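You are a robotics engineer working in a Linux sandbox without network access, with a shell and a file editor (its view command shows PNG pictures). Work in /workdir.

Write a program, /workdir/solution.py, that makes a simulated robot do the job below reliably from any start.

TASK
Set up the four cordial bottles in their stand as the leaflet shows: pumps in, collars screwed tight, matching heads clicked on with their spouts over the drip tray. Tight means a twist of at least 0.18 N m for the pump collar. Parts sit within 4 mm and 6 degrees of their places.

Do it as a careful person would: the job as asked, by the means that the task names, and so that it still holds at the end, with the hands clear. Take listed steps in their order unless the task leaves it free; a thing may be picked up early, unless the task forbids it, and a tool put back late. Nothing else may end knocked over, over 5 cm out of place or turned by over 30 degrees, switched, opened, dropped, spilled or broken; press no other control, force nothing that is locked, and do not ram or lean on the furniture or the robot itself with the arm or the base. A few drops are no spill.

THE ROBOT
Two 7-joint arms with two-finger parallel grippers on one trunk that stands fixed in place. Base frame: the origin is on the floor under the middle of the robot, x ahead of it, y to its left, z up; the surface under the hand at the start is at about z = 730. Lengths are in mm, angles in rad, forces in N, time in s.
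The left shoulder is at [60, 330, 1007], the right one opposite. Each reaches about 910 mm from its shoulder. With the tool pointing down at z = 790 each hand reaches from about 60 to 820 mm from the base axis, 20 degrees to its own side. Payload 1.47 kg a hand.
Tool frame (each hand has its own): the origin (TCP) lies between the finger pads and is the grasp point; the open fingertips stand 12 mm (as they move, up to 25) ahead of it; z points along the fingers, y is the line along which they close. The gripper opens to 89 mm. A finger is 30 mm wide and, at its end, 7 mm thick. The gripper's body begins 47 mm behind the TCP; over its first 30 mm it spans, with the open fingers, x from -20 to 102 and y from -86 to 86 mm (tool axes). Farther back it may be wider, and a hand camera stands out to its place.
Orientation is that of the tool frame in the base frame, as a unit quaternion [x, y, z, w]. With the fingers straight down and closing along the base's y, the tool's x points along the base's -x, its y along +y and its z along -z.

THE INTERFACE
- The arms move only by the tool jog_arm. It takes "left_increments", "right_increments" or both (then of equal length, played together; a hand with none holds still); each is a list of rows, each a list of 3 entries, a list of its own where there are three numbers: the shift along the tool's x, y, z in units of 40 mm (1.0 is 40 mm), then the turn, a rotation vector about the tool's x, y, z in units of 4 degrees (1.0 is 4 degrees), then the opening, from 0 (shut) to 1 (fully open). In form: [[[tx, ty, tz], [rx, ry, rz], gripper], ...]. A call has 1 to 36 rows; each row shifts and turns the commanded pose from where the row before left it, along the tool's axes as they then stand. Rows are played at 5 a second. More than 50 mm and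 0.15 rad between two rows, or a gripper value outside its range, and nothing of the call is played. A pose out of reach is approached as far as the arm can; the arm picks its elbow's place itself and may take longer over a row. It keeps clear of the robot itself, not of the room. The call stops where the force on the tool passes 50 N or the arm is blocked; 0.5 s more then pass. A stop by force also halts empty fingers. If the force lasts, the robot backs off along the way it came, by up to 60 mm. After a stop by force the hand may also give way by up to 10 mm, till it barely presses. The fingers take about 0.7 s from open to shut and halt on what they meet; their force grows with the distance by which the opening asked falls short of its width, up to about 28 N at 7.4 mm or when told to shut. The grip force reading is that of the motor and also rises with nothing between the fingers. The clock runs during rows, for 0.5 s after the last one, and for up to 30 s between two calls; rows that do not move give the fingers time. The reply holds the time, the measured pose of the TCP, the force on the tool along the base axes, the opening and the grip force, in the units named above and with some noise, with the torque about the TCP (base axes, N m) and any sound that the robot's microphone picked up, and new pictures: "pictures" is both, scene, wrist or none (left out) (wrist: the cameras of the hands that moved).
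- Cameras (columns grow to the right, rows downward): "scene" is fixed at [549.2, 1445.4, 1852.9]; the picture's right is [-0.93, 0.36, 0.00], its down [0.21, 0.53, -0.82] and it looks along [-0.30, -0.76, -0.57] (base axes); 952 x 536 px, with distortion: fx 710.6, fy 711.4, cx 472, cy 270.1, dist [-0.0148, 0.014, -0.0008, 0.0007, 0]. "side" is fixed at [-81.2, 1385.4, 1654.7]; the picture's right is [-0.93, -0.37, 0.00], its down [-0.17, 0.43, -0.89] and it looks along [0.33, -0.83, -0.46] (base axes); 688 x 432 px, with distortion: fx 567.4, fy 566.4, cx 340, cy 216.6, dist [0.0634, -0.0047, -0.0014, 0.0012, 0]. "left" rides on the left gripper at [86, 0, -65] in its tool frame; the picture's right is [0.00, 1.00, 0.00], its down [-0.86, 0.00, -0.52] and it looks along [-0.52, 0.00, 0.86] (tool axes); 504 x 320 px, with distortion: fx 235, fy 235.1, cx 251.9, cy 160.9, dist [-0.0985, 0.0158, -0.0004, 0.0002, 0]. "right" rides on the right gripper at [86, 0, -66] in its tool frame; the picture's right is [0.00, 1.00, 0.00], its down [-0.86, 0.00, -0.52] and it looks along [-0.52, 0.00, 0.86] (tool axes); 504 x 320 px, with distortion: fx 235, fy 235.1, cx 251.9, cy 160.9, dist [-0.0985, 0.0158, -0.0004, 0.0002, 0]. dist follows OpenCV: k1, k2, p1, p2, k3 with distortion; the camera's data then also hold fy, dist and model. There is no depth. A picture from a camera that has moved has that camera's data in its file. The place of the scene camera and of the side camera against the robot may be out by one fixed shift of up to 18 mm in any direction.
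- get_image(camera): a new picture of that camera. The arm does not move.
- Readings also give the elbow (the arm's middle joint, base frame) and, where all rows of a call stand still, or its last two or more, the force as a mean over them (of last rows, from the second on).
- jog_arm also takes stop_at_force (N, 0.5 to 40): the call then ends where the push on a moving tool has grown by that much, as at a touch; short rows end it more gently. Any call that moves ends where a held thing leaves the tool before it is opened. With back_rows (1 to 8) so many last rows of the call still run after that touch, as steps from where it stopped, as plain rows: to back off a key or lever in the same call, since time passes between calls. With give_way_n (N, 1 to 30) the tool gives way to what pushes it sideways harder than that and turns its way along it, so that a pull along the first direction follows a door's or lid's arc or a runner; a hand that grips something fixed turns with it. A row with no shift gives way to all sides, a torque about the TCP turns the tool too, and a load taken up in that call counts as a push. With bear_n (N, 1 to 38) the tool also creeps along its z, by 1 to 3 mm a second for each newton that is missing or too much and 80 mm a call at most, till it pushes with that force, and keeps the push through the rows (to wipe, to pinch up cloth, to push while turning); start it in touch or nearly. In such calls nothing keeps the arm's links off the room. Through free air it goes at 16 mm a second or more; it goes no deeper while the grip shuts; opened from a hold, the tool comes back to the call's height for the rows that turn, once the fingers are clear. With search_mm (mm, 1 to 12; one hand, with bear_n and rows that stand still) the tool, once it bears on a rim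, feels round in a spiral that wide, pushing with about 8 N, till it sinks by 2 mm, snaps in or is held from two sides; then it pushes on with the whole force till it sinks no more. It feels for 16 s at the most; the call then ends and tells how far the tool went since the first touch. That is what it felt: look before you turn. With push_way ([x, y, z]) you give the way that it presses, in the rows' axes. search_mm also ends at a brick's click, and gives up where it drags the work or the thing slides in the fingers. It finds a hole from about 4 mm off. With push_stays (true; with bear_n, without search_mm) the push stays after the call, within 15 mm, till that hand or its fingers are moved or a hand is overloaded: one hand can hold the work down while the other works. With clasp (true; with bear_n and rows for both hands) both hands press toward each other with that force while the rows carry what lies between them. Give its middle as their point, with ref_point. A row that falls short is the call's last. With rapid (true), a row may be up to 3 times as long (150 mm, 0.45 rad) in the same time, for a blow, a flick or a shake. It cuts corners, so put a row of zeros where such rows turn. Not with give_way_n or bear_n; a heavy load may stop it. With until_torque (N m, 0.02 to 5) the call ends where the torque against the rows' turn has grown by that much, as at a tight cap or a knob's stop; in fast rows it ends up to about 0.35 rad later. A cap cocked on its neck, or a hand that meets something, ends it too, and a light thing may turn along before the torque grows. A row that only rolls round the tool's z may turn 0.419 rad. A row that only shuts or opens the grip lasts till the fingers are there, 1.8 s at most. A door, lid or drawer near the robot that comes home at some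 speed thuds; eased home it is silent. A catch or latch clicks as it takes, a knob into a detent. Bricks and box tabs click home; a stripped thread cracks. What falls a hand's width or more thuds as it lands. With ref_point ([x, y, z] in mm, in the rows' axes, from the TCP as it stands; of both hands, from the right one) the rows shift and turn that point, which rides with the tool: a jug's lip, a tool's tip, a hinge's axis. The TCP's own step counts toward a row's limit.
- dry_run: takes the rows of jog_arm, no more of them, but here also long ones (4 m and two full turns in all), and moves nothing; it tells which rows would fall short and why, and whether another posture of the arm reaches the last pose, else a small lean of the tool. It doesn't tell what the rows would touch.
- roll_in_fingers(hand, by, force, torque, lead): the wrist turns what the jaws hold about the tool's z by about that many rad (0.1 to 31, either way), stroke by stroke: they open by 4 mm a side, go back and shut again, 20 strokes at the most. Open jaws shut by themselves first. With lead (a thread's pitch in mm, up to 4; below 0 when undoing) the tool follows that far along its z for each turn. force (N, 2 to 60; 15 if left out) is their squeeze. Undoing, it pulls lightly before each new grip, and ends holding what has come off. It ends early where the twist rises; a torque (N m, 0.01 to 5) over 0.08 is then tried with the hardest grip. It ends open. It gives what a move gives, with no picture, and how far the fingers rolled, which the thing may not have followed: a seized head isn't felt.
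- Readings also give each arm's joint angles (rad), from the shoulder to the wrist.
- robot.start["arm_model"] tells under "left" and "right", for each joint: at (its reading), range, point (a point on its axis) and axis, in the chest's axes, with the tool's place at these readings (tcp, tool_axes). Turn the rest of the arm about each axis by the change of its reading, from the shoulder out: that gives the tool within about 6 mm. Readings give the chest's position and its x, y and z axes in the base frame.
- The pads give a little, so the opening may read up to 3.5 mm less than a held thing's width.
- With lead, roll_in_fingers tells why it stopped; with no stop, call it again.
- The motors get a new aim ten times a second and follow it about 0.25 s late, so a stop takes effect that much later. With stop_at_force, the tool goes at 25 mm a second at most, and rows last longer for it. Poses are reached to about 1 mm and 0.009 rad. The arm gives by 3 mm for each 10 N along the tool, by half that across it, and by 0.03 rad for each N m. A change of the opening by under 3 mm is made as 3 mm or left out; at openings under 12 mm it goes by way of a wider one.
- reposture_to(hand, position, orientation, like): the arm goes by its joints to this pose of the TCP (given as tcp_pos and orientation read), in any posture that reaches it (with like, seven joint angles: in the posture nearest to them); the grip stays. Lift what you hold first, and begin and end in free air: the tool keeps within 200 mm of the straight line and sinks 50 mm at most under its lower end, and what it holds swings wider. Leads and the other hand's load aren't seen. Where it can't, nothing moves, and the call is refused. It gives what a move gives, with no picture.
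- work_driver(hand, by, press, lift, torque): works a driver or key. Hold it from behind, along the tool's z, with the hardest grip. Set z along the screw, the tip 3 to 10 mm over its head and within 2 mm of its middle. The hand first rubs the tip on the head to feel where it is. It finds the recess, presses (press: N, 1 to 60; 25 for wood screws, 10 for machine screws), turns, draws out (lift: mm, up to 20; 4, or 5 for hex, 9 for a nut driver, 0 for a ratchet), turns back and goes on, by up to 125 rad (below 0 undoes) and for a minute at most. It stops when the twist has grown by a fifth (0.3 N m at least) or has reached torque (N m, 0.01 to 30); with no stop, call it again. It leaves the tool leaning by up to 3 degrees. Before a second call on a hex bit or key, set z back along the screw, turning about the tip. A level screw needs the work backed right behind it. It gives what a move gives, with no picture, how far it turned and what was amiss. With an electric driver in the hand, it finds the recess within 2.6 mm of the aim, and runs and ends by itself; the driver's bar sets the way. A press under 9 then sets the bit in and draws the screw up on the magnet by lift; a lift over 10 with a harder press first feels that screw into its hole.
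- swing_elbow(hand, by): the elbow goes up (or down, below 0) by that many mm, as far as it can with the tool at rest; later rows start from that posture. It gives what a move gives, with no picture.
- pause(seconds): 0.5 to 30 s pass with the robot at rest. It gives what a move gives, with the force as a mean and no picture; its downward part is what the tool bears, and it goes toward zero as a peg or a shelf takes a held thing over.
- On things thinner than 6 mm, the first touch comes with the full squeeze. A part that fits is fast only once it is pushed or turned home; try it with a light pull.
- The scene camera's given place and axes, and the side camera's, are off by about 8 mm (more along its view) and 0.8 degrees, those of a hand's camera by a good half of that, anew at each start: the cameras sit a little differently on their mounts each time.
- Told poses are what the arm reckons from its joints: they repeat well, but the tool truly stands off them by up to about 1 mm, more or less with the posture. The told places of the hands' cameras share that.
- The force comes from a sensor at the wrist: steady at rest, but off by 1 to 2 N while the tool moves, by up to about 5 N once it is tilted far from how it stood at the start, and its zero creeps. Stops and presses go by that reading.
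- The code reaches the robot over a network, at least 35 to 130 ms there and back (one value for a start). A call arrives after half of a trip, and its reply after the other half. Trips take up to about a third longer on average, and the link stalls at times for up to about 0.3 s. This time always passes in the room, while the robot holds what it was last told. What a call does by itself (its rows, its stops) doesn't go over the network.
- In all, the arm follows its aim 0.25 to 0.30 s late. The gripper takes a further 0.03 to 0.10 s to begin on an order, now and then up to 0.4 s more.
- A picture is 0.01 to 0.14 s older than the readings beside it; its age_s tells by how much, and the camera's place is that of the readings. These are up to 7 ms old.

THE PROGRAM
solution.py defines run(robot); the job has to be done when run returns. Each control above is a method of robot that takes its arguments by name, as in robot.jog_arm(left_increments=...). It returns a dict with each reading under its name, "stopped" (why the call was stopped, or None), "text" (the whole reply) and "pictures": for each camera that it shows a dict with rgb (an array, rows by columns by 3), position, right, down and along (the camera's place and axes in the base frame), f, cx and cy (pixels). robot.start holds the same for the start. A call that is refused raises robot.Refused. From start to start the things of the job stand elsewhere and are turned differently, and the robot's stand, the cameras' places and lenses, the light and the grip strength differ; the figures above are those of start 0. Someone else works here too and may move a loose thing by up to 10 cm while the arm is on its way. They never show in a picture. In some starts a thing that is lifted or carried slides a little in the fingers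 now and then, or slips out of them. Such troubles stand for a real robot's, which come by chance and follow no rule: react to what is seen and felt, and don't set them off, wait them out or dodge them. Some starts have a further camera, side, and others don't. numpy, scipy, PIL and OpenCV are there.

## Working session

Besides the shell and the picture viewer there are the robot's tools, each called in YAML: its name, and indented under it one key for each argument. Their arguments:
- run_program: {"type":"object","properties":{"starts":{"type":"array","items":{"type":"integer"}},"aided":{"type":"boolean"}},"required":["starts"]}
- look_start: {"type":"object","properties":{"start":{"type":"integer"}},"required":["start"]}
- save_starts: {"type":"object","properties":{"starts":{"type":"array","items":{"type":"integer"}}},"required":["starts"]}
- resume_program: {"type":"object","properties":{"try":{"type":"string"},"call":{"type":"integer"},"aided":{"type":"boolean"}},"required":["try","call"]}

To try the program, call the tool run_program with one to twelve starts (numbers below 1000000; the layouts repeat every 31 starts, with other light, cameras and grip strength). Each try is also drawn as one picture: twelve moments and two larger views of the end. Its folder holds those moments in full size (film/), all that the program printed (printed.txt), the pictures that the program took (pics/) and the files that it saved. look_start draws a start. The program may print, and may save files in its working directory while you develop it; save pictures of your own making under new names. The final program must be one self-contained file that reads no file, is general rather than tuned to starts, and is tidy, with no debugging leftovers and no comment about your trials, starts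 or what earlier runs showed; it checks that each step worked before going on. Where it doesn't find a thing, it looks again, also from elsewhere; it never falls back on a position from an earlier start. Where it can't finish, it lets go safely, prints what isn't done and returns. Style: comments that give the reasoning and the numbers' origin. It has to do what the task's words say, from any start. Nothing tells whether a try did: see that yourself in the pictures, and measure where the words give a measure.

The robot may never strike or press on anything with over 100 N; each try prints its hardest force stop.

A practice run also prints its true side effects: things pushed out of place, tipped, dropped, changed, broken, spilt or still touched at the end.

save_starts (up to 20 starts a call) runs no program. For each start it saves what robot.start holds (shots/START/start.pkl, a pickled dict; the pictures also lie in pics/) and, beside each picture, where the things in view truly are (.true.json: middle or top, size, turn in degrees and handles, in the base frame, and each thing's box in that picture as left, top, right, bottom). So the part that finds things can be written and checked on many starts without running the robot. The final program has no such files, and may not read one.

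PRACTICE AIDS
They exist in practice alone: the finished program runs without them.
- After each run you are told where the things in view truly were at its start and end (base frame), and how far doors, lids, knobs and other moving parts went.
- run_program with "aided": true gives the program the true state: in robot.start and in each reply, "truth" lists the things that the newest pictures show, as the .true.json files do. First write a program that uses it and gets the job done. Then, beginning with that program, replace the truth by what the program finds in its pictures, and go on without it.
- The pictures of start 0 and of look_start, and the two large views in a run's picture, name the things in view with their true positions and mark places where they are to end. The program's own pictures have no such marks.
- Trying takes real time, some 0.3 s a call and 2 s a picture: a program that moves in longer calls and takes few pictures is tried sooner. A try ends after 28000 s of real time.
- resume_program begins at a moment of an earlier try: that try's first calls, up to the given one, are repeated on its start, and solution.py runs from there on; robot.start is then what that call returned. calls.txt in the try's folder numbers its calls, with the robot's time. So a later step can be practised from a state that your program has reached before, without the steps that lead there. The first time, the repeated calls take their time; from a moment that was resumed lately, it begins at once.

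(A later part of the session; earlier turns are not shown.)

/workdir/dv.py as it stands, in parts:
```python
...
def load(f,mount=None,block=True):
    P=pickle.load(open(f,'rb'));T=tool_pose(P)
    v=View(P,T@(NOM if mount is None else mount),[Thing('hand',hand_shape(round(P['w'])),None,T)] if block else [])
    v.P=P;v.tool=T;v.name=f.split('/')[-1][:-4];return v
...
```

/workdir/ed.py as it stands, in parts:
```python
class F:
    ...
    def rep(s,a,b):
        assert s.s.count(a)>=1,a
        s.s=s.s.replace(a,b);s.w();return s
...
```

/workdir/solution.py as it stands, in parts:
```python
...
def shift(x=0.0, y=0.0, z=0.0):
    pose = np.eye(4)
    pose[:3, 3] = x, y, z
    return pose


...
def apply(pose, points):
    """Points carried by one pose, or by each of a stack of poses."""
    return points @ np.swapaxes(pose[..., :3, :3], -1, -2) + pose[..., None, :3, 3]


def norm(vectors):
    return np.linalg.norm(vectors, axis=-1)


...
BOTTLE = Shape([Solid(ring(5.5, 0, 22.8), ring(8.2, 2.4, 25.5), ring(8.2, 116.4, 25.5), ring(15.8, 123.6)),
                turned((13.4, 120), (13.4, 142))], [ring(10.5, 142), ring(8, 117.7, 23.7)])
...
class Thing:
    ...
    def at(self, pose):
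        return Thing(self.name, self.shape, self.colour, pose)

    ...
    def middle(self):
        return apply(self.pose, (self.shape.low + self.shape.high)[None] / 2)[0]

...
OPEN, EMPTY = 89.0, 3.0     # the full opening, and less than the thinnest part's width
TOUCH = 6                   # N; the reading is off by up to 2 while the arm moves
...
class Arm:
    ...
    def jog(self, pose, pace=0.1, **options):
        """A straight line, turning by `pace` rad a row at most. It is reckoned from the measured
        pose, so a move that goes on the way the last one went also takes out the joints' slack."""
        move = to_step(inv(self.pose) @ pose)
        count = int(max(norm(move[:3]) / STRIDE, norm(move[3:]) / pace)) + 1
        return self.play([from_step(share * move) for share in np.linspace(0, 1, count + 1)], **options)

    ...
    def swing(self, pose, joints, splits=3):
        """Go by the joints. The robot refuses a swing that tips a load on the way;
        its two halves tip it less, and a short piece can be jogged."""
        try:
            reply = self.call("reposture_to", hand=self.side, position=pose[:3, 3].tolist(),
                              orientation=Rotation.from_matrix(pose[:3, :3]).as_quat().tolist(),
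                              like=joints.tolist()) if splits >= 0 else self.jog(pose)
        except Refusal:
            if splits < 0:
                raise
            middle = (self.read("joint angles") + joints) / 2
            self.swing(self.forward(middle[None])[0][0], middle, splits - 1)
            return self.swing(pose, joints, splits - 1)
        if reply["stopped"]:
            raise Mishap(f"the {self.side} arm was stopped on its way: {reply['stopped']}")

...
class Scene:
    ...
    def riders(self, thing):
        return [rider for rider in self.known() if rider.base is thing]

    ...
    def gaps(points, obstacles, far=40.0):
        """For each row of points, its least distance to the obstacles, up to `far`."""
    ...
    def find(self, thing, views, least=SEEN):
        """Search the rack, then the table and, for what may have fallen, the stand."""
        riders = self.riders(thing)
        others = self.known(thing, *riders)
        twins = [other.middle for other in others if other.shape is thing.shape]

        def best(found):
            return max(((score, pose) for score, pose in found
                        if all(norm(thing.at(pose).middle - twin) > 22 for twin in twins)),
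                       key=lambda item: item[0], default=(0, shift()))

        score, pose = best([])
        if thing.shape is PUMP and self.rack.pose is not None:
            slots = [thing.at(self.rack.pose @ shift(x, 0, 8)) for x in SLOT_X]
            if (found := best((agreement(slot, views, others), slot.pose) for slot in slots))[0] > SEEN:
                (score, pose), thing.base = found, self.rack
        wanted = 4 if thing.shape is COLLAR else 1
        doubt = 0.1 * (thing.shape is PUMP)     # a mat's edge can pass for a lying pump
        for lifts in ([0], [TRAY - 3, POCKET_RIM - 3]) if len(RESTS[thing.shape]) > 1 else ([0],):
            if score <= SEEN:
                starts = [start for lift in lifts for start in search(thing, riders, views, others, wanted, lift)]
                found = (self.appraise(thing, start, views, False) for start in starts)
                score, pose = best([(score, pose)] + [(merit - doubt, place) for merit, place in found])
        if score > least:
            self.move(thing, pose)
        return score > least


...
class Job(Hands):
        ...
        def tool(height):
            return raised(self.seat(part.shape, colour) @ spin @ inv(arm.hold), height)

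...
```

```bash
cd /workdir; cat src/p4_hands.py
```

```text
# ---------------------------------------------------------------- grasping

# The tool's pose in the part's frame; `frame` has y across the pads and z along the part.
Grasp = collections.namedtuple("Grasp", "cost width pose frame by_foot")
# The tool's pose on a part, and the direction that it comes from and leaves in.
Stance = collections.namedtuple("Stance", "cost arm grasp tool way", defaults=[None] * 4)
NO_STANCE = Stance(np.inf)

# Bands that the pads can take: frame, width, lower and upper end, turns of the hand.
# Parts that lie the wrong way up are taken by the foot, which leaves their top to the other hand.
FOOT = turn("y", 180)
BANDS = {BOTTLE: [(shift(), 52, 85, 114, [0]), (shift(), 52, 62, 91, [0]), (FOOT, 52, -55, -26, [0]),
                  (FOOT, 64.5, -55, -26, [30, 45, 60]), (FOOT, 59, -55, -26, [15, 75])],    # by its corners
         PUMP: [(shift(), 15, 127, 142, [0]), (FOOT, 16.6, -116, -106, [0]),
                (FOOT, 6.4, -72, -68, [0]), (FOOT, 6.4, -47, -43, [0])],                    # by its tube
         COLLAR: [(shift(), 35.6, 5, 19, [0]), (FOOT, 35.6, -8, 0, [0])],
         HEAD: [(shift(), 25.6, 11, 25, range(10, 360, 20)), (FOOT, 21.5, -7, 0, range(0, 360, 15))],
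         STAND: [(shift(y=POCKET_Y), 16, 40, 56, [90, 270]),        # the wall between two pockets, or an end
                 *((shift(x, POCKET_Y), 79, 30, 56, [0, 180]) for x in (-130, 130))],
         RACK: [(shift(), 30, 112, 130, [0])]}
ALIKE = {BOTTLE: 90, PUMP: 20, COLLAR: 15, HEAD: 360, STAND: 360, RACK: 180}    # turns that change nothing
DEPTH = {BOTTLE: 40, PUMP: 122, COLLAR: 48, HEAD: 11}       # from first overlap to the seat
GAPE = 16           # how much wider than a part the fingers open
HOVER = 65          # how far from a part a hand stops to look
BACK_OFF = collections.defaultdict(lambda: 40, {BOTTLE: 90})    # a bottle's top is up to 80 above the fingertips


def mat_of(rack):
    """The rack's pose, turned so that its mat lies toward -y. The two are one piece;
    the mat is 280 wide and reaches 260 toward the robot."""
    return rack @ turn("z", 180 * (rack[0, 1] < 0))


def cheapest(stances):
    return min(stances, key=lambda stance: stance.cost, default=NO_STANCE)


@functools.lru_cache(None)
def grasps(shape):
    """Ways to hold a shape, plainest first. The hand may lean about the line that it closes
    along, or stand back; the pads' lowest corner never passes the band's lower end."""
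    found = []
    for rank, (origin, width, low, high, spins) in enumerate(BANDS[shape]):
        by_foot, half = origin is FOOT, (high - low) / 2
        leans, backs = (range(-90, 91, 15), [0]) if by_foot else (range(-90, 31, 15), [0, 3, 6])
        for spin, lean, back in itertools.product(spins, leans, backs):
            sine, cosine = np.sin(np.radians(lean)), np.cos(np.radians(lean))
            x = (14.6 - half) * sine        # a pad is 29.2 wide and ends 1.4 short of the tip
            height = low + max(half, half * cosine + (14.6 - abs(x)) * abs(sine))
            frame = origin @ shift(z=height) @ turn("z", spin)
            pose = frame @ tool_at(0, 0, 0, 0, lean) @ shift(-x, 0, 1.4 + half - back - tip_of(width))
            cost = max(lean / 3, -lean / 5) + 1.5 * back + 6 * rank + (shape is HEAD) * (spin % 180 - 90) ** 2 / 150
            in_pockets = shape is STAND and rank == 0       # which its model leaves out
            if in_pockets or hand_shape(round(width + 4)).gap(apply(inv(pose), shape.skin)).min() > 1:
                found.append(Grasp(cost, width, pose, frame, by_foot))
    return sorted(found, key=lambda grasp: grasp.cost)


class Hands(Scene):
    """Taking things, and bringing them into a hold that suits the place they go to."""

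    def __init__(self, robot):
        super().__init__(robot)
        self.spots = []     # where parts have stood level, so that another can be set there
        self.failed = []    # tool poses at which a grasp came to nothing; others are preferred

    def stance(self, arm, grasp, part, pose, rise=HOVER, slanted=False, obstacles=None):
        """The best way to have the hand on a part at that pose, with a straight way of
        `rise` to it: from above or, if it may be `slanted`, along the fingers."""
        if obstacles is None:
            obstacles = self.known(part)
        tools = [pose @ turn("z", spin) @ grasp.pose for spin in range(0, 360, ALIKE[part.shape])]
        options = [(tool, UP) for tool in tools if tool[2, 2] < 0.1]
        options += [(tool, -tool[:3, 2]) for tool in tools if slanted and -0.99 < tool[2, 2] < 0.1]
        if not options:
            return NO_STANCE
        poses = np.array([[raised(tool, h, way) for h in np.linspace(0, rise, 5)] for tool, way in options])
        joints, reached = arm.solve(poses.reshape(-1, 4, 4))
        joints = joints.reshape(-1, 5, 7)
        usable = np.flatnonzero(reached.reshape(-1, 5).all(1) & (np.ptp(joints[..., 6], axis=1) < 1))
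        room, opening = np.full(len(options), 12.0), min(grasp.width + GAPE, OPEN)
        floor = min(part.at(pose).lowest, MAT) if tilt_of(pose) > 60 else MAT      # a fallen part leaves no choice
        for level in range(5):
            if len(usable):
                room[usable] = np.minimum(
                    room[usable], self.clearance(arm, joints[usable, level], opening, obstacles, floor))
                usable = usable[room[usable] > 2.5]
        top = part.at(pose).middle + 0.4 * part.shape.high[2] * max(pose[2, 2], 0) * UP
        cost = (12 - room) ** 2 / 6 + 0.3 * abs(joints[:, 0, 6]) \
            + 10 * self.hidden(top, (poses[:, 3] @ arm.mount)[:, :3, 3], obstacles)
        for tool in self.failed:
            cost += 8 * ramp(norm((poses[:, 0] - tool) @ (40, 0, -40, 1)), 40, 0)
        return cheapest(Stance(cost[i], arm, grasp, *options[i]) for i in usable)

    def placing(self, arm, grasp, part, goal):
        return NO_STANCE if grasp.by_foot else self.stance(arm, grasp, part, goal, DEPTH[part.shape] + 25)

    def plan(self, part, pose, goal=None, detours=True, limit=np.inf):
        """How to take a part at that pose so that it gets to the goal most simply: straight
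        there, or else by way of the table or of the other hand."""
        best = Stance(limit)
        seated = pose[2, 3] > MAT + 4 and tilt_of(pose) < 10
        rise = max(HOVER, seated * (DEPTH.get(part.shape, 0) + 15))
        for grasp, arm in itertools.product(grasps(part.shape), self.arms):
            if grasp.cost + 60 * grasp.by_foot >= best.cost:
                continue
            stance = self.stance(arm, grasp, part, pose, rise, not seated)
            cost = grasp.cost + stance.cost
            if goal is not None and cost < best.cost:
                detour = 60 if grasp.by_foot else 20 if grasp.pose[2, 2] < -0.4 else np.inf
                cost += min(self.placing(arm, grasp, part, goal).cost, detour if detours else np.inf)
            if cost < best.cost:
                best = stance._replace(cost=cost)
        return best if best.arm else NO_STANCE

    def review(self, part, views):
        """Correct a loose part's pose from close views. It may have been moved between them, so
        the newest one that shows its place has to bear it out by itself as well. But glare can hide
        it close up: if a look round has found it again just where it was missed, it is there."""
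        if part.base:
            self.refit(part.base, views)
        before, group, others = part.middle, [part] + self.riders(part), self.known(*(arm.load for arm in self.arms))
        newest = [view for view in views if len(outline(part, view, others)[0]) > 40][-1:] or views
        missed = not self.refit(part, views) or norm(part.middle - before) > 8 \
            or agreement(group, newest, others) < agreement(group, views, others) / 2
        if missed and norm(part.missed_at - before) > 5:
            part.missed_at = before
            raise Mishap(f"the {part.name} is not where it was")

    def take(self, part, stance, review):
        """Close the fingers on a part, looking twice on the way. False if the part
        turns out to lie so differently that the grasp has to be chosen anew."""
        _, arm, grasp, tool, way = stance
        planned, views = part.pose, []
        on_part = inv(planned) @ tool
        self.failed.append(tool)
        arm.grip(grasp.width + GAPE)
        self.travel(arm, raised(tool, HOVER, way))
        for height in (28, 0):
            views.append(self.view(arm))
            review(part, views)
            aim = part.pose @ on_part
            if norm(to_step(inv(tool) @ aim) * (1, 1, 1, 70, 70, 40)) > 8:
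                arm.jog(raised(tool, HOVER, way))
                return False
            arm.jog(raised(aim, height, way), stop_at_force=TOUCH)
            if norm((arm.pose - raised(aim, height, way))[:3, 3]) > 3.5:
                arm.jog(raised(tool, HOVER, way))
                raise Mishap(f"the fingers met something on their way to the {part.name}")
        arm.grip(0)
        if abs(arm.width - grasp.width) > 3:
            arm.grip(0)         # the fingers start late now and then
        if abs(arm.width - grasp.width) > 3:
            arm.grip(max(arm.width, grasp.width) + GAPE)
            arm.jog(raised(aim, HOVER, way))
            raise Mishap(f"the fingers did not close on the {part.name}")
        # The pads have centred and squared the part; in the other ways it is as last seen.
        arm.hold = from_step(to_step(inv(arm.pose) @ aim) * (1, 0, 1, 0, 1, 0)) @ inv(grasp.pose)
        arm.load, arm.grasp, part.base = part, grasp, None
        self.failed.pop()
        return True

    @staticmethod
    def let_go(arm, way=UP):
        """Open and draw back till the fingers are clear of the part."""
        shape, arm.load = arm.load and arm.load.shape, None
        arm.grip(arm.grasp.width + GAPE)
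        arm.jog(raised(arm.pose, BACK_OFF[shape], way))

    def slide(self, thing, goal):
        """Draw the stand, or the rack with its mat, a little way along the table."""
        for _ in range(3):
            around = self.known(thing, *self.riders(thing))
            stances = (self.stance(arm, grasp, thing, thing.pose) for grasp in grasps(thing.shape)
                       for arm in self.arms if self.stance(arm, grasp, thing, goal, obstacles=around).arm)
            stance = cheapest(itertools.islice((stance for stance in stances if stance.arm), 4))
            if stance.arm:
                self.park(self.other_arm(stance.arm))
                if self.take(thing, stance, self.review):
                    stance.arm.load = None      # it is never lifted
                    stance.arm.jog(goal @ inv(thing.pose) @ stance.arm.pose, stop_at_force=20)
                    self.let_go(stance.arm)
                    self.move(thing, goal)
                    self.survey()
                    return

    def pick(self, part, goal):
        for _ in range(4):
            stance = self.plan(part, part.pose, goal)
            if not stance.arm:
                break
            arm = stance.arm
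            self.park(self.other_arm(arm))
            if self.take(part, stance, self.review):
                part.lay, tool, width = part.pose, arm.pose, arm.width
                seated = part.pose[2, 3] > MAT + 4 and tilt_of(part.pose) < 10
                if abs(part.pose[2, :3]).max() > 0.999 and part.lowest < MAT + 2:
                    self.spots.append(np.r_[(part.pose @ (0, 0, part.shape.high[2] / 2, 1))[:2], part.lowest])
                if arm.jog(raised(arm.pose, max(HOVER, seated * (DEPTH[part.shape] + 15)), stance.way))["stopped"]:
                    raise Mishap(f"lifting the {part.name} failed")
                if abs(arm.width - width) > 1 and not seated:       # it hangs by an edge: back down with it
                    arm.jog(tool, stop_at_force=TOUCH / 2)
                    self.let_go(arm, stance.way)
                    raise Mishap(f"the {part.name} has slid in the fingers")
                self.view(arm)
                return
        raise Mishap(f"no hand can get at the {part.name}")

    def set_down(self, arm, goal, more=(), keep_free=()):
        """Stand the held part on a free spot, or a pump in the rack, or leave it at one of
        `more` poses, so that it can go to the goal from there."""
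        part, best, mat = arm.load, NO_STANCE, mat_of(self.rack.pose)
        if part.shape is PUMP:
            base, rise, poses = self.rack, DEPTH[PUMP] + 25, [self.rack.pose @ shift(x, 0, 8) for x in SLOT_X]
        else:
            spots = [(mat @ (x, y, 0, 1))[:3] for y in (-130, -80, -180) for x in (0, 50, -50, 100, -100)]
            spots += [spot for spot in self.spots if abs(apply(inv(mat), spot[None])[0, 0]) > 170]
            base, rise, poses = None, HOVER, [shift(*spot) @ turn("z", yaw_of(self.stand.pose) + yaw)
                                              for spot in spots for yaw in range(0, ALIKE[part.shape], 45)]
        around = [*self.known(part, base), *keep_free]
        poses = [pose for pose in poses if self.gaps(apply(pose, part.shape.skin)[None], around) > 20]
        for pose in [*poses, *more]:
            if best.cost > 4:
                stance = self.stance(arm, arm.grasp, part, pose, rise)
                if stance.cost < best.cost:
                    onward = min(self.plan(part, pose, goal, False, min(best.cost - stance.cost, 20)).cost, 50)
                    best = cheapest([best, stance._replace(cost=stance.cost + onward)])
        if not best.arm:
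            raise Mishap(f"there is no place to set the {part.name} down")
        self.park(self.other_arm(arm))
        self.travel(arm, raised(best.tool, rise))
        self.view(arm)
        tool = best.tool @ inv(arm.grasp.pose) @ inv(arm.hold)
        arm.jog(raised(tool, rise - 20))
        arm.jog(raised(tool, -8), stop_at_force=TOUCH / 2)
        if arm.pose[2, 3] > tool[2, 3] + 15:
            arm.jog(raised(tool, rise))
            raise Mishap(f"something is in the way of setting the {part.name} down")
        self.let_go(arm)
        part.pose, part.base = best.tool @ inv(arm.grasp.pose), base

    def hand_over(self, giver, goal):
        """Hold the part out level between the two arms, for the other hand to take its top."""
        part, taker, best, offer = giver.load, self.other_arm(giver), NO_STANCE, None
        toward = turn("x", -90 if giver.side == "right" else 90)
        poses = np.array([shift(x, 0, 1040) @ toward @ turn("z", roll) @ inv(giver.hold)
                          for x in (420, 500) for roll in range(0, 360, 30)])
        joints, reached = giver.solve(poses)
        reached &= giver.solve(poses @ shift(z=-BACK_OFF[part.shape]), 0.3)[1]
        opened = Thing("hand", hand_shape(round(giver.width + GAPE)))
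        for tool in poses[reached & (self.room(giver, joints) > 15)]:
            obstacles = self.known(part) + [giver.hand().at(tool), opened.at(tool)]
            for grasp in grasps(part.shape):
                if grasp.cost < min(best.cost, 10) and grasp.pose[2, 2] < -0.99:
                    stance = self.stance(taker, grasp, part, tool @ giver.hold, HOVER, True, obstacles)
                    if grasp.cost + stance.cost < best.cost:
                        best, offer = stance._replace(cost=grasp.cost + stance.cost), tool
        if not best.arm:
            raise Mishap(f"the hands cannot pass the {part.name}")

        def review(part, views):
            others = self.known(part) + [giver.hand()]
            seen = fitted(part, views, shift(*part.middle), [2] * 3 + [0.02] * 3, others)
            dev_fit("offer", part, seen, [agreement(seen, views, others)], views, others)  #DEV
            part.pose = seen.pose

        self.park(taker)
        self.travel(giver, offer)
        self.view(giver)
        if self.take(part, best._replace(way=-best.tool[:3, 2]), review):
            self.let_go(giver, -giver.pose[:3, 2])
            self.park(giver)
            self.view(taker)

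    def fetch(self, part, goal):
        """Get a part into a hand that can set it at the goal, and give the stance for that."""
        for _ in range(8):
            arm = self.holder(part)
            if arm is None:
                self.pick(part, goal)
            elif arm.grasp.by_foot:
                self.hand_over(arm, goal)
            else:
                stance = self.placing(arm, arm.grasp._replace(pose=inv(arm.hold)), part, goal)
                if stance.arm:
                    return stance
                self.set_down(arm, goal)
        raise Mishap(f"the {part.name} could not be got into a good hold")
```

```bash
cd /workdir; cat src/p5_job.py; cat src/dev.py; cat build.py
```

```text
# ---------------------------------------------------------------- the job

HEIGHT = {BOTTLE: 0, PUMP: 20, COLLAR: 128, HEAD: 171.5}    # of each foot, over the bottle's
ENTERED = {BOTTLE: 20, PUMP: 20, COLLAR: 6, HEAD: 8}        # caught on a rim, a part stands higher than that
TURNS, PITCH, THREAD = 4 * np.pi, 3, 6      # a collar's travel: two turns of 3 mm
TIGHT = 0.25        # N m: the 0.18 asked for, with a margin of twice the sensor's noise
SQUARE = 4          # degrees: the 6 allowed, less what the pictures may be off by
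ROUNDS = 8          # so many in a row may get no further before the job is given up


class Job(Hands):
    def __init__(self, robot):
        super().__init__(robot)
        self.pockets = {}                                   # colour: x along the stand
        self.orders = [list(COLOURS) for _ in range(4)]     # the colours, as they are taken in each step
        self.home = {}                                      # where the stand and the rack stood at first
        self.stacks = {colour: [] for colour in COLOURS}    # the parts fitted so far
        self.turned = collections.Counter()                 # rad, for each colour's collar
        self.tight, self.clicked = set(), set()             # colours

    def read_labels(self, views):
        """Each pocket has its cordial's colour on a label above the tray. Where the labels
        show too poorly to say otherwise, the leaflet's order holds."""
        votes = 0.1 * np.eye(4)
        for view, (number, x) in itertools.product(views, enumerate(POCKET_X)):
            points = apply(self.stand.pose, np.array(
                [(x + along, -12, z) for along in range(-24, 25, 6) for z in range(32, 49, 4)]))
            if apply(inv(self.stand.pose), view.eye[None])[0, 1] < -100:
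                pixels = view.project(points)[None]
                seen = sample(view.clear, pixels) * ~self.hidden(view.eye, points, self.known(self.stand))
                votes[number] += [np.mean(seen * sample(view.mask(colour), pixels)) for colour in COLOURS]
        log("labels", votes.round(2).tolist())  #DEV
        order = max(itertools.permutations(range(4)), key=lambda order: votes[range(4), order].sum())
        self.pockets = {COLOURS[colour]: x for colour, x in zip(order, POCKET_X)}

    def seat(self, shape, colour):
        """Where a part belongs: on the axis of the two below it, and square with the stand."""
        pose = self.stand.pose @ shift(self.pockets[colour], POCKET_Y, POCKET_FLOOR)
        below = [part for part in self.stacks[colour] if HEIGHT[part.shape] < HEIGHT[shape]][-2:]
        if below:
            pose[:3, 3] = np.mean([part.pose[:3, 3] - HEIGHT[part.shape] * UP for part in below], 0)
        return raised(pose, HEIGHT[shape] + THREAD * (shape is COLLAR and colour not in self.tight))

    def next_parts(self, colour):
        """The parts that could go into this pocket next."""
        parts = ([self.bottles[colour]], self.pumps, self.collars, [self.heads[colour]], [])
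        return [part for part in parts[len(self.stacks[colour])] if part.base is not self.stand]

    def sight(self, colour, views):
        """Correct the poses of the stand and of what is in this pocket from close views. The
        parts start from the middles of their pockets each time, so that no errors add up."""
        for pocket, stack in self.stacks.items():
            for part in stack:
                part.pose = shift(*(self.seat(BOTTLE, pocket) - part.pose)[:2, 3]) @ part.pose
        self.review(self.stand, views)
        for part in self.stacks[colour][-2:]:
            self.refit(part, views)

    def adopt(self, part, colour, views, close=True):
        """Count a part as fitted if the views show it in its seat."""
        seat, top, others = self.seat(part.shape, colour), (0, 0, part.shape.high[2], 1), self.known(part)
        guesses = [fitted(part.at(pose), views, shift(*(pose @ top)[:3]), (2, 2, 0.3, 0.01, 0.01, 0.05), others)
                   for pose in (seat, part.pose, *spun(part.at(seat), views)) if pose is not None]
        seen = max(guesses, key=lambda guess: matched(guess, views, others) + 0.04 * (guess is guesses[0]))
        dev_fit("confirm", part.at(seat), seen, agreement(seen, views, others), views, others)  #DEV
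        if agreement(seen, views, others) < (THERE if close else SEEN) or norm((seen.pose - seat) @ top) > 6:
            return False
        part.pose = shift(*(seen.pose @ top)[:2], seat[2, 3]) @ turn("z", yaw_of(seen.pose))
        part.base = self.stand
        self.stacks[colour].append(part)
        return True

    def check_places(self, things, views):
        """Also look into the stand: a part may have fallen out of its seat, or into it."""
        super().check_places(things, views)
        for colour in self.pockets:
            for part in self.stacks[colour][-1:]:
                fast = colour in {COLLAR: self.tight, HEAD: self.clicked}.get(part.shape, ())
                if not self.refit(part, views) and not fast:
                    part.pose = part.base = None
                    self.stacks[colour].pop()
            for part in self.next_parts(colour):
                near = part.pose is None or norm((part.pose - self.seat(part.shape, colour))[:3, 3]) < 25
                if near and not self.holder(part) and self.adopt(part, colour, views, close=False):
                    break

    def draw_stand_near(self):
        """Screwing needs an upright hand, which reaches 685 from its shoulder at the collars' height.
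        A stand too far off is drawn nearer, but ends within 50 mm and 30 degrees of its first place."""
        shoulders = np.array([arm.pivots[0, :2] for arm in self.arms])
        pockets = np.array([(x, POCKET_Y, 0) for x in POCKET_X])

        def beyond(pose):
            return norm(apply(pose, pockets)[:, None, :2] - shoulders).min(1).max() - 685

        def free(pose):
            way = np.linspace(apply(self.stand.pose, STAND.skin), apply(pose, STAND.skin), 4)[1:]
            return (self.gaps(way, self.known(self.stand, *self.riders(self.stand))) > (0, 4, 8)).all()

        if beyond(self.stand.pose) > 0:
            options = [(10 * max(beyond(pose) + 8, 0) + far + abs(spin), pose)
                       for far in (20, 30, 40) for spin in range(-20, 21, 10) for way in ring(far, 0)
                       if free(pose := self.home[self.stand] @ shift(*way) @ turn("z", spin))]
            if options:
                self.slide(self.stand, min(options, key=lambda option: option[0])[1])

    def clear_way(self, wanted, seat):
        """For a part that no hand can get at: move a loose part that is in the way, or else the rack.
        One of its own kind is left, as that will go to its own seat meanwhile."""
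        for part in self.known(self.stand, self.rack, self.leaflet):
            near = norm(part.middle - wanted.middle) < part.radius + wanted.radius + 40
            if near and not part.base and part.shape is not wanted.shape:
                pose, part.pose = part.pose, None
                stance = self.plan(wanted, wanted.pose, seat)
                part.pose = pose
                if stance.arm and self.plan(part, pose).arm:
                    return self.move_aside(part, stance.arm.hand().at(stance.tool))
        return self.draw_rack_near(wanted)

    def move_aside(self, part, *keep_free):
        self.pick(part, None)
        self.set_down(self.holder(part), None, keep_free=keep_free)

    def draw_rack_near(self, wanted):
        """A hand has to lean over the rack to get at a part behind it, which it can't far off.
        The rack's mat is then drawn 38 mm nearer. It ends near the table's edge, so parts
        on the table there are moved first."""
        home = mat_of(self.home[self.rack])
        goal = shift(*(raised(home, -38, home[:3, 1]) - self.rack.pose)[:2, 3]) @ self.rack.pose
        if norm((goal - self.rack.pose)[:2, 3]) < 10 or (abs(inv(home) @ wanted.pose)[:2, 3] > (200, 80)).any():
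            raise Mishap(f"no hand can get at the {wanted.name}")
        for part in self.known(self.stand, self.rack, self.leaflet):
            local = apply(inv(home) @ part.pose, part.shape.skin)
            if part.lowest < MAT - 3 and ((abs(local[:, 0]) < 145) & (local[:, 1] < -230) & (local[:, 2] < 6)).any():
                self.move_aside(part)
        self.slide(self.rack, goal)
        if norm((goal - self.rack.pose)[:2, 3]) > 10:
            raise Mishap("the rack could not be drawn nearer")

    def install(self, part, colour):
        """Fetch a part, set it into its seat, and see that it stays there."""
        stance = self.fetch(part, self.seat(part.shape, colour))
        arm, stack, depth = stance.arm, self.stacks[colour], DEPTH[part.shape]
        spin = inv(self.seat(part.shape, colour)) @ stance.tool @ arm.hold
        self.clicked.discard(colour)
        self.turned[colour] = 0

        def tool(height):
            return raised(self.seat(part.shape, colour) @ spin @ inv(arm.hold), height)

        def entered():
            return arm.pose[2, 3] < tool(ENTERED[part.shape])[2, 3]

        self.park(self.other_arm(arm))
        mouth = self.seat(part.shape, colour)[:3, 3] + (depth - 20 * (len(stack) > 1)) * UP
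        for attempt in range(3):
            # The part hides its seat at the last, so the first look is from the side.
            views = [self.look_at(arm, mouth, stance.tool, [self.stand] + stack, attempt > 0)]
            self.sight(colour, views)
            self.travel(arm, tool(depth + 25))
            for _ in range(3):
                arm.jog(tool(depth + 14))
                views.append(self.view(arm))
                self.sight(colour, views)
                if norm((arm.pose - tool(depth + 14))[:3, 3]) < 3:
                    break
            arm.jog(tool(depth + 4), stop_at_force=TOUCH)
            weight = arm.read("force")
            arm.jog(tool(-6), stop_at_force=TOUCH)
            log("  down: left %.1f" % (arm.pose - tool(0))[2, 3], "lateral", (arm.pose - tool(0))[:2, 3].round(1))  #DEV
            if part.shape is HEAD:
                if self.click(arm, tool(0), weight, entered()):
                    self.clicked.add(colour)
                    break
                self.view(arm)      # the head may have slid up in the fingers
            elif not entered():
                arm.jog(tool(-6), stop_at_force=TOUCH)      # it may only have rubbed
                if attempt and not entered():
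                    arm.jog(arm.pose, bear_n=8, search_mm=5, push_way=(-arm.pose[2, :3]).tolist())
            if entered():
                break
            arm.jog(raised(arm.pose, (tool(depth + 25) - arm.pose)[2, 3]))
        else:
            self.set_down(arm, self.seat(part.shape, colour))       # for a fresh hold
            raise Mishap(f"the {part.name} does not go into its seat")
        self.ease_off(arm, weight)
        self.let_go(arm)
        if not self.adopt(part, colour, [self.view(arm)]):
            raise Mishap(f"the {part.name} did not stay in its seat")

    def click(self, arm, seated, weight, on_stem):
        """Press a head down its stem till it snaps, which takes up to some 35 N; the first
        4 mm go with under half of that. The arm bends aside by 0.1 mm for each N, so each
        step also steers it back over the stem."""
        first = arm.pose[2, 3]
        for _ in range(40):
            reply = arm.jog(shift(*0.6 * (seated - arm.pose)[:2, 3], -1.5) @ arm.pose)
            snapped = "snap" in reply["text"] or "click" in reply["text"]
            push, height = norm(arm.read("force") - weight), arm.pose[2, 3]
            on_stem |= height < first - 1.5
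            if snapped or reply["stopped"] or push > (43 if on_stem else 19) or height < seated[2, 3] - 5:
                break
        self.ease_off(arm, weight)
        return snapped

    @staticmethod
    def ease_off(arm, weight):
        """Take the push off before letting go, or the hand would spring down."""
        pressed = arm.pose
        for _ in range(5):
            push = (arm.read("force") - weight)[2]
            if push < 4:
                break
            arm.jog(shift(*(pressed - arm.pose)[:2, 3], min(push / 2.5, 5)) @ arm.pose)

    def stand_over(self, colour, grasps):
        """Bring an open hand 14 mm short of its hold on the top part in a pocket, looking
        twice on the way. Gives the arm and the tool's pose for that hold."""
        part = self.stacks[colour][-1]
        stances = [self.stance(arm, grasp, part, part.pose, 38) for arm in self.arms for grasp in grasps]
        stance = cheapest(s._replace(cost=s.cost + s.grasp.cost + norm((s.tool - s.arm.pose)[:3, 3]) / 50)
                          for s in stances if s.arm)
        if not stance.arm:
            raise Mishap(f"no hand can stand over the {colour} bottle")
        arm, on_part, views = stance.arm, inv(part.pose) @ stance.tool, []
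        self.park(self.other_arm(arm))
        arm.grasp = stance.grasp
        arm.grip(stance.grasp.width + GAPE)
        self.travel(arm, raised(stance.tool, 38))
        for height in (26, 14):
            views.append(self.view(arm))
            self.sight(colour, views)
            if arm.jog(raised(part.pose @ on_part, height), stop_at_force=TOUCH)["stopped"]:
                raise Mishap(f"the fingers met something over the {colour} bottle")
        return arm, part.pose @ on_part

    def tighten(self, colour):
        """The collar runs free for two turns and then comes tight within 0.1 rad. At 0.35 N m or
        so the whole stand would turn, so the last of the way is gone slowly and with a push
        that holds the stand down. A collar that binds early is cocked, and is turned back."""
        collar = self.stacks[colour][2]
        arm, tool = self.stand_over(colour, grasps(COLLAR)[:1])
        sunk = THREAD * min(self.turned[colour] / TURNS, 1)
        if arm.jog(raised(tool, -sunk), stop_at_force=TOUCH)["stopped"]:
            raise Mishap("the fingers met something on their way to a collar")

        def twist(by, pace, torque):
            start = arm.pose
            stopped = arm.jog(start @ from_step([0, 0, PITCH * by / (2 * np.pi), 0, 0, by]), pace,
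                              until_torque=torque)["stopped"]
            self.turned[colour] += to_step(inv(start) @ arm.pose)[5]
            return "torque" in (stopped or "")

        if (free := TURNS - 0.8 - self.turned[colour]) > 1:
            self.turned[colour] += arm.call("roll_in_fingers", hand=arm.side, by=free, force=20,
                                            torque=0.07, lead=PITCH)["fingers rolled"]
        for _ in range(8):
            joints = arm.read("joint angles")
            joints[6] = 0       # the wrist turns back to its middle
            arm.jog(arm.pose @ turn("z", yaw_of(inv(arm.pose) @ arm.forward(joints[None])[0][0])))
            arm.grip(0)
            if twist(1.4, 0.04, 0.08):
                if self.turned[colour] < TURNS - 3:
                    arm.call("roll_in_fingers", hand=arm.side, by=-1 - self.turned.pop(colour), force=28, lead=-PITCH)
                    break
                weight = arm.read("force")
                arm.jog(raised(arm.pose, -3))
                if twist(0.25, 0.01, TIGHT):
                    collar.pose = raised(collar.pose, -THREAD)
                    self.tight.add(colour)
                self.ease_off(arm, weight)
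                break
            arm.grip(arm.grasp.width + GAPE)
        self.let_go(arm)
        if colour not in self.tight:
            raise Mishap(f"the {colour} bottle's collar did not come tight")
        self.sight(colour, [self.view(arm)])

    def press_home(self, colour):
        """For a head that slides in the grip before it clicks: press it with the shut fingertips."""
        arm, tool = self.stand_over(colour, grasps(HEAD)[:2])
        seated = shift(*self.seat(HEAD, colour)[:3, 3] - tool[:3, 3]) @ raised(tool, HEAD.high[2] + tip_of(0))
        arm.jog(raised(seated, 18))
        arm.grip(0)
        weight = arm.read("force")
        arm.jog(seated, stop_at_force=TOUCH)
        # A head that stays down on its stem under the full push has clicked unheard.
        if self.click(arm, seated, weight, True) or arm.pose[2, 3] < seated[2, 3] + 4:
            self.clicked.add(colour)
        arm.jog(raised(seated, 40))
        if colour not in self.clicked:
            raise Mishap(f"the {colour} head does not click")

    def askew(self, colour):
        """By how many degrees a head's spout is off being square to the tray."""
        return wrap(yaw_of(self.heads[colour].pose) - yaw_of(self.stand.pose))

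    def aim_spout(self, colour):
        head = self.heads[colour]
        arm, tool = self.stand_over(colour, grasps(HEAD)[:12])
        if arm.jog(tool, stop_at_force=TOUCH)["stopped"]:
            raise Mishap(f"the fingers met something on their way to the {head.name}")
        arm.grip(0)
        arm.jog(head.pose @ turn("z", -self.askew(colour)) @ inv(head.pose) @ arm.pose, 0.04, until_torque=0.12)
        head.pose = head.pose @ turn("z", yaw_of(arm.pose @ inv(tool)))
        self.let_go(arm)
        self.sight(colour, [self.view(arm)])
        if abs(self.askew(colour)) > SQUARE:
            raise Mishap(f"the {head.name}'s spout does not stay square to the tray")

    def put(self, colour):
        """Fit the next part; of parts that are all alike, the one in hand or the easiest."""
        parts = self.next_parts(colour)
        loose = [part for part in parts if self.holder(part)] or [part for part in parts if part.pose is not None]
        if not loose:
            raise Mishap(f"no {parts[0].name} is to be seen")
        best, cost = loose[0], np.inf
        for arm in self.arms:
            if arm.load not in (None, best):
                self.set_down(arm, None, [arm.load.lay])
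        if not self.holder(best):
            for part in loose:
                plan = self.plan(part, part.pose, self.seat(part.shape, colour), limit=cost)
                if plan.arm:
                    best, cost = part, plan.cost
            if cost == np.inf:
                return self.clear_way(best, self.seat(best.shape, colour))
        return self.install(best, colour)

    def steps_left(self):
        """What is still to do, in the leaflet's order: the way to do it, the colour, and what is amiss."""
        for level, kind in enumerate(("bottle", "pump", "collar", "head")):
            for colour in self.orders[level]:
                fitted_in = len(self.stacks[colour]) > level
                if not fitted_in:
                    yield self.put, colour, f"the {kind} is not in place"
                if kind == "collar" and colour not in self.tight:
                    yield self.tighten, colour, "the collar is not tight"
                if kind == "head" and colour not in self.clicked:
                    yield self.press_home, colour, "the head is not clicked on"
                if kind == "head" and fitted_in and abs(self.askew(colour)) > SQUARE:
                    yield self.aim_spout, colour, "the spout is askew"

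    def look_round(self):
        for arm in self.arms:
            if not arm.load and arm.opening == 0 and arm.width > EMPTY:     # stopped with a hand on the work
                self.let_go(arm)
        views = self.survey()
        if self.stand.pose is None or self.rack.pose is None:
            raise Mishap("the stand or the pump rack is not to be seen")
        self.home.setdefault(self.stand, self.stand.pose)
        if self.rack not in self.home or norm((self.rack.pose - self.home[self.rack])[:2, 3]) > 48:
            self.home[self.rack] = self.rack.pose       # further off than it is ever drawn, someone has moved it
        if not self.pockets:
            self.read_labels(views)
            # The far pockets come first, while the way is open and there is most choice.
            # The bottles come from the left, the other parts from the right.
            for order, arm in zip(self.orders, self.arms + 2 * self.arms[1:]):
                order.sort(key=lambda colour: -norm(self.seat(BOTTLE, colour)[:3, 3] - arm.pivots[0]))
        if any(self.steps_left()) and not any(arm.load for arm in self.arms):
            self.draw_stand_near()

    def work(self):
        """Each round begins with a look at everything. The job is done when that shows
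        nothing left to do; the hands are then high up and clear."""
        lefts = []
        while len(lefts) <= ROUNDS or min(lefts[-ROUNDS:]) < min(lefts[:-ROUNDS]):
            colour = None
            try:
                self.look_round()
                if not any(self.steps_left()):
                    return
                while any(self.steps_left()):
                    step, colour, _ = next(self.steps_left())
                    step(colour)
            except Mishap as mishap:
                print(f"Looking round again: {mishap}.")
                log("MISHAP", mishap)  #DEV
                if not any(arm.load for arm in self.arms):
                    for order in self.orders:       # the other colours go first, and may clear the way
                        order.sort(key=lambda other: other == colour)
            lefts.append(len(list(self.steps_left())))

    def leave(self):
        """Set down what is still held, take the hands clear and tell what is not done."""
        for arm in self.arms:
            try:
                if arm.load:
                    self.set_down(arm, None, [arm.load.lay])
                self.park(arm)
            except Mishap as mishap:
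                print(f"The {arm.side} hand stays where it is: {mishap}.")
        for _, colour, fault in self.steps_left():
            print(f"Not done at the {colour} bottle: {fault}.")


def run(robot):
    job = Job(robot)
    try:
        job.work()
    finally:
        job.leave()


# ================= DEV ONLY
import pickle, time, traceback
ROUNDS = 4
_LOG = open("log.txt", "w"); _S = {"n": 0, "pic": 0, "t": 0.0, "truth": None, "job": None}
np.set_printoptions(suppress=True, linewidth=200, legacy="1.25")
def log(*a):
    print("[%d %.0fs]" % (_S["n"], _S["t"]), *a, file=_LOG, flush=True)
def ps(p):
    return "None" if p is None else "(%.1f %.1f %.1f y%.1f t%.1f)" % (*p[:3, 3], yaw_of(p), tilt_of(p))
def st(p):
    s = to_step(p); return "[%.1f %.1f %.1f | %.1f %.1f %.1f]" % (*s[:3], *np.degrees(s[3:]))
def terr(thing):
    names = {STAND: "bottle stand", BOTTLE: "cordial bottle", PUMP: "pump", COLLAR: "pump collar", HEAD: "pump head"}
    T = [t for t in _S["truth"] or [] if t["name"] == names.get(thing.shape)]
    if not T: return ""
    c = apply(thing.pose, np.array([(0, -22.5 * (thing.shape is HEAD), thing.shape.high[2] / 2)]))[0]
    t = min(T, key=lambda t: norm(c - t["centre"]))
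    return "ERR %s tilt %d" % ((c - t["centre"]).round(1), t["tilt"]) if norm(c - t["centre"]) < 40 else "ERR far"
def overlay(v, t, others, size=300):
    pts = outline(t, v, others)[0]
    px = v.project(pts if len(pts) > 5 else apply(t.pose, t.shape.points)); lo, hi = px.min(0), px.max(0)
    s = min(max(hi - lo) * 1.15 + 24, 600); c0 = (lo + hi) / 2 - s / 2; k = size / s
    im = cv2.warpAffine(np.clip(v.rgb[:, :, ::-1], 0, 1) ** 0.75, np.array([[k, 0, -k * c0[0]], [0, k, -k * c0[1]]]), (size, size), flags=cv2.INTER_CUBIC)
    im = np.uint8(np.clip(im, 0, 1) * 255)
    for q in (v.project(pts) - c0) * k:
        cv2.circle(im, tuple(np.int32(np.clip(q, -1e4, 1e4) * 16).tolist()), 8, (255, 0, 255), -1, cv2.LINE_AA, 4)
    return im
def dev_fit(tag, part, g, scores, views, others):
    _S["pic"] += 1
    log("  %s#%d %s" % (tag, _S["pic"], part.name), ps(g.pose), "d", (g.middle - part.middle).round(1), "agr", np.round(scores, 2), terr(g))
    cv2.imwrite("o%03d.jpg" % _S["pic"], overlay(views[-1], g, others))
def dev_hold(arm, view, part, best, others):
    _S["pic"] += 1
    log("  hold#%d %s" % (_S["pic"], part.name), "change", st(inv(part.pose @ arm.grasp.frame) @ best.pose @ arm.grasp.frame),
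        "vs nominal", st(inv(arm.pose @ inv(arm.grasp.pose) @ arm.grasp.frame) @ best.pose @ arm.grasp.frame), "agr %.2f" % agreement(best, [view], others), terr(best))
    cv2.imwrite("o%03d.jpg" % _S["pic"], overlay(view, best, others))
_call = Arm.call
def _dcall(self, control, **k):
    if "like" in k and self.load:
        d = self.read("joint angles") - k["like"]; e = norm(self.pose[:3, 3] - k["position"])
        if abs(d).max() > 0.25 or e > 8: log("DRIFT", d.round(2), "off %.0f" % e, "j6 %.2f" % k["like"][5])
    r = _call(self, control, **k); _S["n"] += 1; _S["t"] = r["time"]
    if r.get("truth"): _S["truth"] = r["truth"]
    if r.get("pictures"):
        P = dict(r["pictures"][self.side]); P["rgb"] = cv2.imencode(".png", np.asarray(P["rgb"], np.uint8))[1]; J = _S["job"]
        pickle.dump(dict(P=P, side=self.side, pose=self.pose, w=self.width, mount=self.mount, gain=self.gain, truth=r.get("truth"),
                         things=[t.pose for t in J.things], load=J.things.index(self.load) if self.load else None,
                         grasp=tuple(self.grasp) if self.grasp else None), open("s%04d.pkl" % _S["n"], "wb"))
    ex = [l for l in r["text"].split("\n") if not l.startswith(("left_", "right_", "chest", "time", "head pan", "truth", "left joints", "right joints"))]
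    if "like" in k and abs(self.read("joint angles") - k["like"]).max() > 0.3: log("POSTURE", np.round(k["like"], 2), self.read("joint angles").round(2))
    opts = {a: b for a, b in k.items() if a in ("stop_at_force", "bear_n", "search_mm", "by")}
    print("[%d %.0fs]      ." % (_S["n"], _S["t"]), self.side[0], control[:4], opts or "", ps(self.pose @ DOWN), "w", self.width, "F", self.read("force"), "T", self.read("ft_torque"), " | ".join(ex)[:260], file=_LOG, flush=True)
    return r
Arm.call = _dcall
def _wrap(cls, name, before=None, after=None):
    f = getattr(cls, name)
    def g(self, *a, **k):
        if before: log(name.upper(), before(self, *a, **k))
        r = f(self, *a, **k)
        if after: after(self, r, *a)
        return r
    setattr(cls, name, g)
def _stance(s):
    return "none" if not s.arm else "%s cost %.1f grasp %.1f foot %d tool %s way %s" % (s.arm.side, s.cost, s.grasp.cost, s.grasp.by_foot, ps(s.tool @ DOWN), s.way.round(2))
def _stock(self, views):
    for t in self.things:
        log("   stock", t.name, ps(t.pose), "" if t.pose is None else "agr %.2f %s" % (agreement(t, views, self.known(t)), terr(t)))
_wrap(Scene, "survey", None, _stock)
_wrap(Hands, "take", lambda s, p, stance, r: p.name + " " + _stance(stance))
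_wrap(Hands, "fetch", None, lambda s, r, *a: log("PLACE", _stance(r)))
for _n in ("set_down", "hand_over", "slide"): _wrap(Hands, _n, lambda *a, **k: "")
_wrap(Job, "install", lambda s, p, c: "%s -> %s cpu %.0f" % (p.name, c, time.process_time()))
_wrap(Job, "tighten", lambda s, c: c)
_init = Job.__init__
def _dinit(self, robot):
    _S["job"] = self; _init(self, robot)
Job.__init__ = _dinit
_run = run
def run(robot):
    try:
        _run(robot)
    except Exception:
        log(traceback.format_exc()); print(traceback.format_exc()[-400:])
    log("END cpu %.0f" % time.process_time())
import sys,glob
dev='dev' in sys.argv
s=''.join(open(f).read() for f in sorted(glob.glob('/workdir/src/p[0-9]*.py')))
if dev: s+=open('/workdir/src/dev.py').read()+''.join(open(f).read() for f in sys.argv[2:])
else: s=''.join(l for l in s.splitlines(True) if not l.rstrip().endswith('#DEV'))
open('/workdir/solution.py','w').write(s);compile(s,'solution.py','exec');print(len(s.splitlines()),'lines')
```

```bash
cd /workdir; python3 - <<'E'
from ed import F
F('p3').rep('''        """Go by the joints. The robot refuses a swing that tips a load on the way;
        its two halves tip it less, and a short piece can be jogged."""''','''        """Go by the joints. Where the robot refuses a swing, its two halves are
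        tried, and at the last a short piece is jogged."""''').rep('''        twins = [other.middle for other in others if other.shape is thing.shape]

        def best(found):
            return max(((score, pose) for score, pose in found
                        if all(norm(thing.at(pose).middle - twin) > 22 for twin in twins)),
                       key=lambda item: item[0], default=(0, shift()))
''','''        twins = [other.middle for other in others if other.shape is thing.shape]
        leaflet = [other for other in others if other is self.leaflet]

        def new(middle):        # neither a twin that is known already, nor a piece of the leaflet
            return all(norm(middle - twin) > 22 for twin in twins) and self.gaps(middle[None], leaflet) > 8

        def best(found):
            return max(((score, pose) for score, pose in found if new(thing.at(pose).middle)),
                       key=lambda item: item[0], default=(0, shift()))
''')
F('p5').rep('''                arm.jog(tool(depth + 14))
''','''                arm.jog(tool(depth + 14), stop_at_force=TOUCH)
''')
E
python3 build.py; awk 'length>118{print FILENAME": "FNR": "length": "$0}' solution.py; cat ed.py; python3 -m pyflakes solution.py 2>&1 | head
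```

```text
1897 lines
solution.py: 717: 119:         rows = [[(step[:3] / 40).tolist(), (np.degrees(step[3:]) / 4).tolist(), self.opening / OPEN] for step in steps]
solution.py: 783: 120:         wrist = np.array([(0, 0), (0, 42), (40, 45), (80, 42), (120, 22), (160, 0), (205, 0), (250, 10)]) @ axes[:, 4:6]
solution.py: 1043: 126:         load, below = apply(poses @ arm.hold, arm.load.shape.points), self.riders(self.stand) * (arm.load.shape is not BOTTLE)
class F:
    def __init__(s,n):
        import glob;s.f=glob.glob(f'/workdir/src/{n}*')[0];s.s=open(s.f).read()
    def rep(s,a,b):
        assert s.s.count(a)>=1,a
        s.s=s.s.replace(a,b);s.w();return s
    def cut(s,a,b,new):
        i=s.s.index(a);j=s.s.index(b,i+1) if b else len(s.s)
        s.s=s.s[:i]+new+s.s[j:];s.w();return s
    def w(s): open(s.f,'w').write(s.s)
python3.13: No module named pyflakes
```

```bash
cd /workdir; python3 - <<'E'
from ed import F
F('p3').rep('''        rows = [[(step[:3] / 40).tolist(), (np.degrees(step[3:]) / 4).tolist(), self.opening / OPEN] for step in steps]
''','''        rows = [[(step[:3] / 40).tolist(), (np.degrees(step[3:]) / 4).tolist(), self.opening / OPEN]
                for step in steps]
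''').rep('''        wrist = np.array([(0, 0), (0, 42), (40, 45), (80, 42), (120, 22), (160, 0), (205, 0), (250, 10)]) @ axes[:, 4:6]
''','''        wrist = np.array([(0, 0), (0, 42), (40, 45), (80, 42),
                          (120, 22), (160, 0), (205, 0), (250, 10)]) @ axes[:, 4:6]
''').rep('''        load, below = apply(poses @ arm.hold, arm.load.shape.points), self.riders(self.stand) * (arm.load.shape is not BOTTLE)
''','''        load = apply(poses @ arm.hold, arm.load.shape.points)
        below = [] if arm.load.shape is BOTTLE else self.riders(self.stand)
''')
E
python3 build.py; rm -rf src_bak_031; cp -r src src_bak_031; grep -n -i "dev\|log(\|open(\|start [0-9]\|trial" solution.py | head
```

```text
1900 lines
345:        return 1.6 * ramp(np.log(value), -0.3, -3.0) * ramp(value * saturation, 0.2, 0.07)
347:        return ramp(np.log(rgb.min(2)), -1.3, -0.1) * ramp(saturation, 0.5, 0.2)
531:            light = np.log(sample(view.rgb, pixels).clip(0).sum(2) + 0.05)
```

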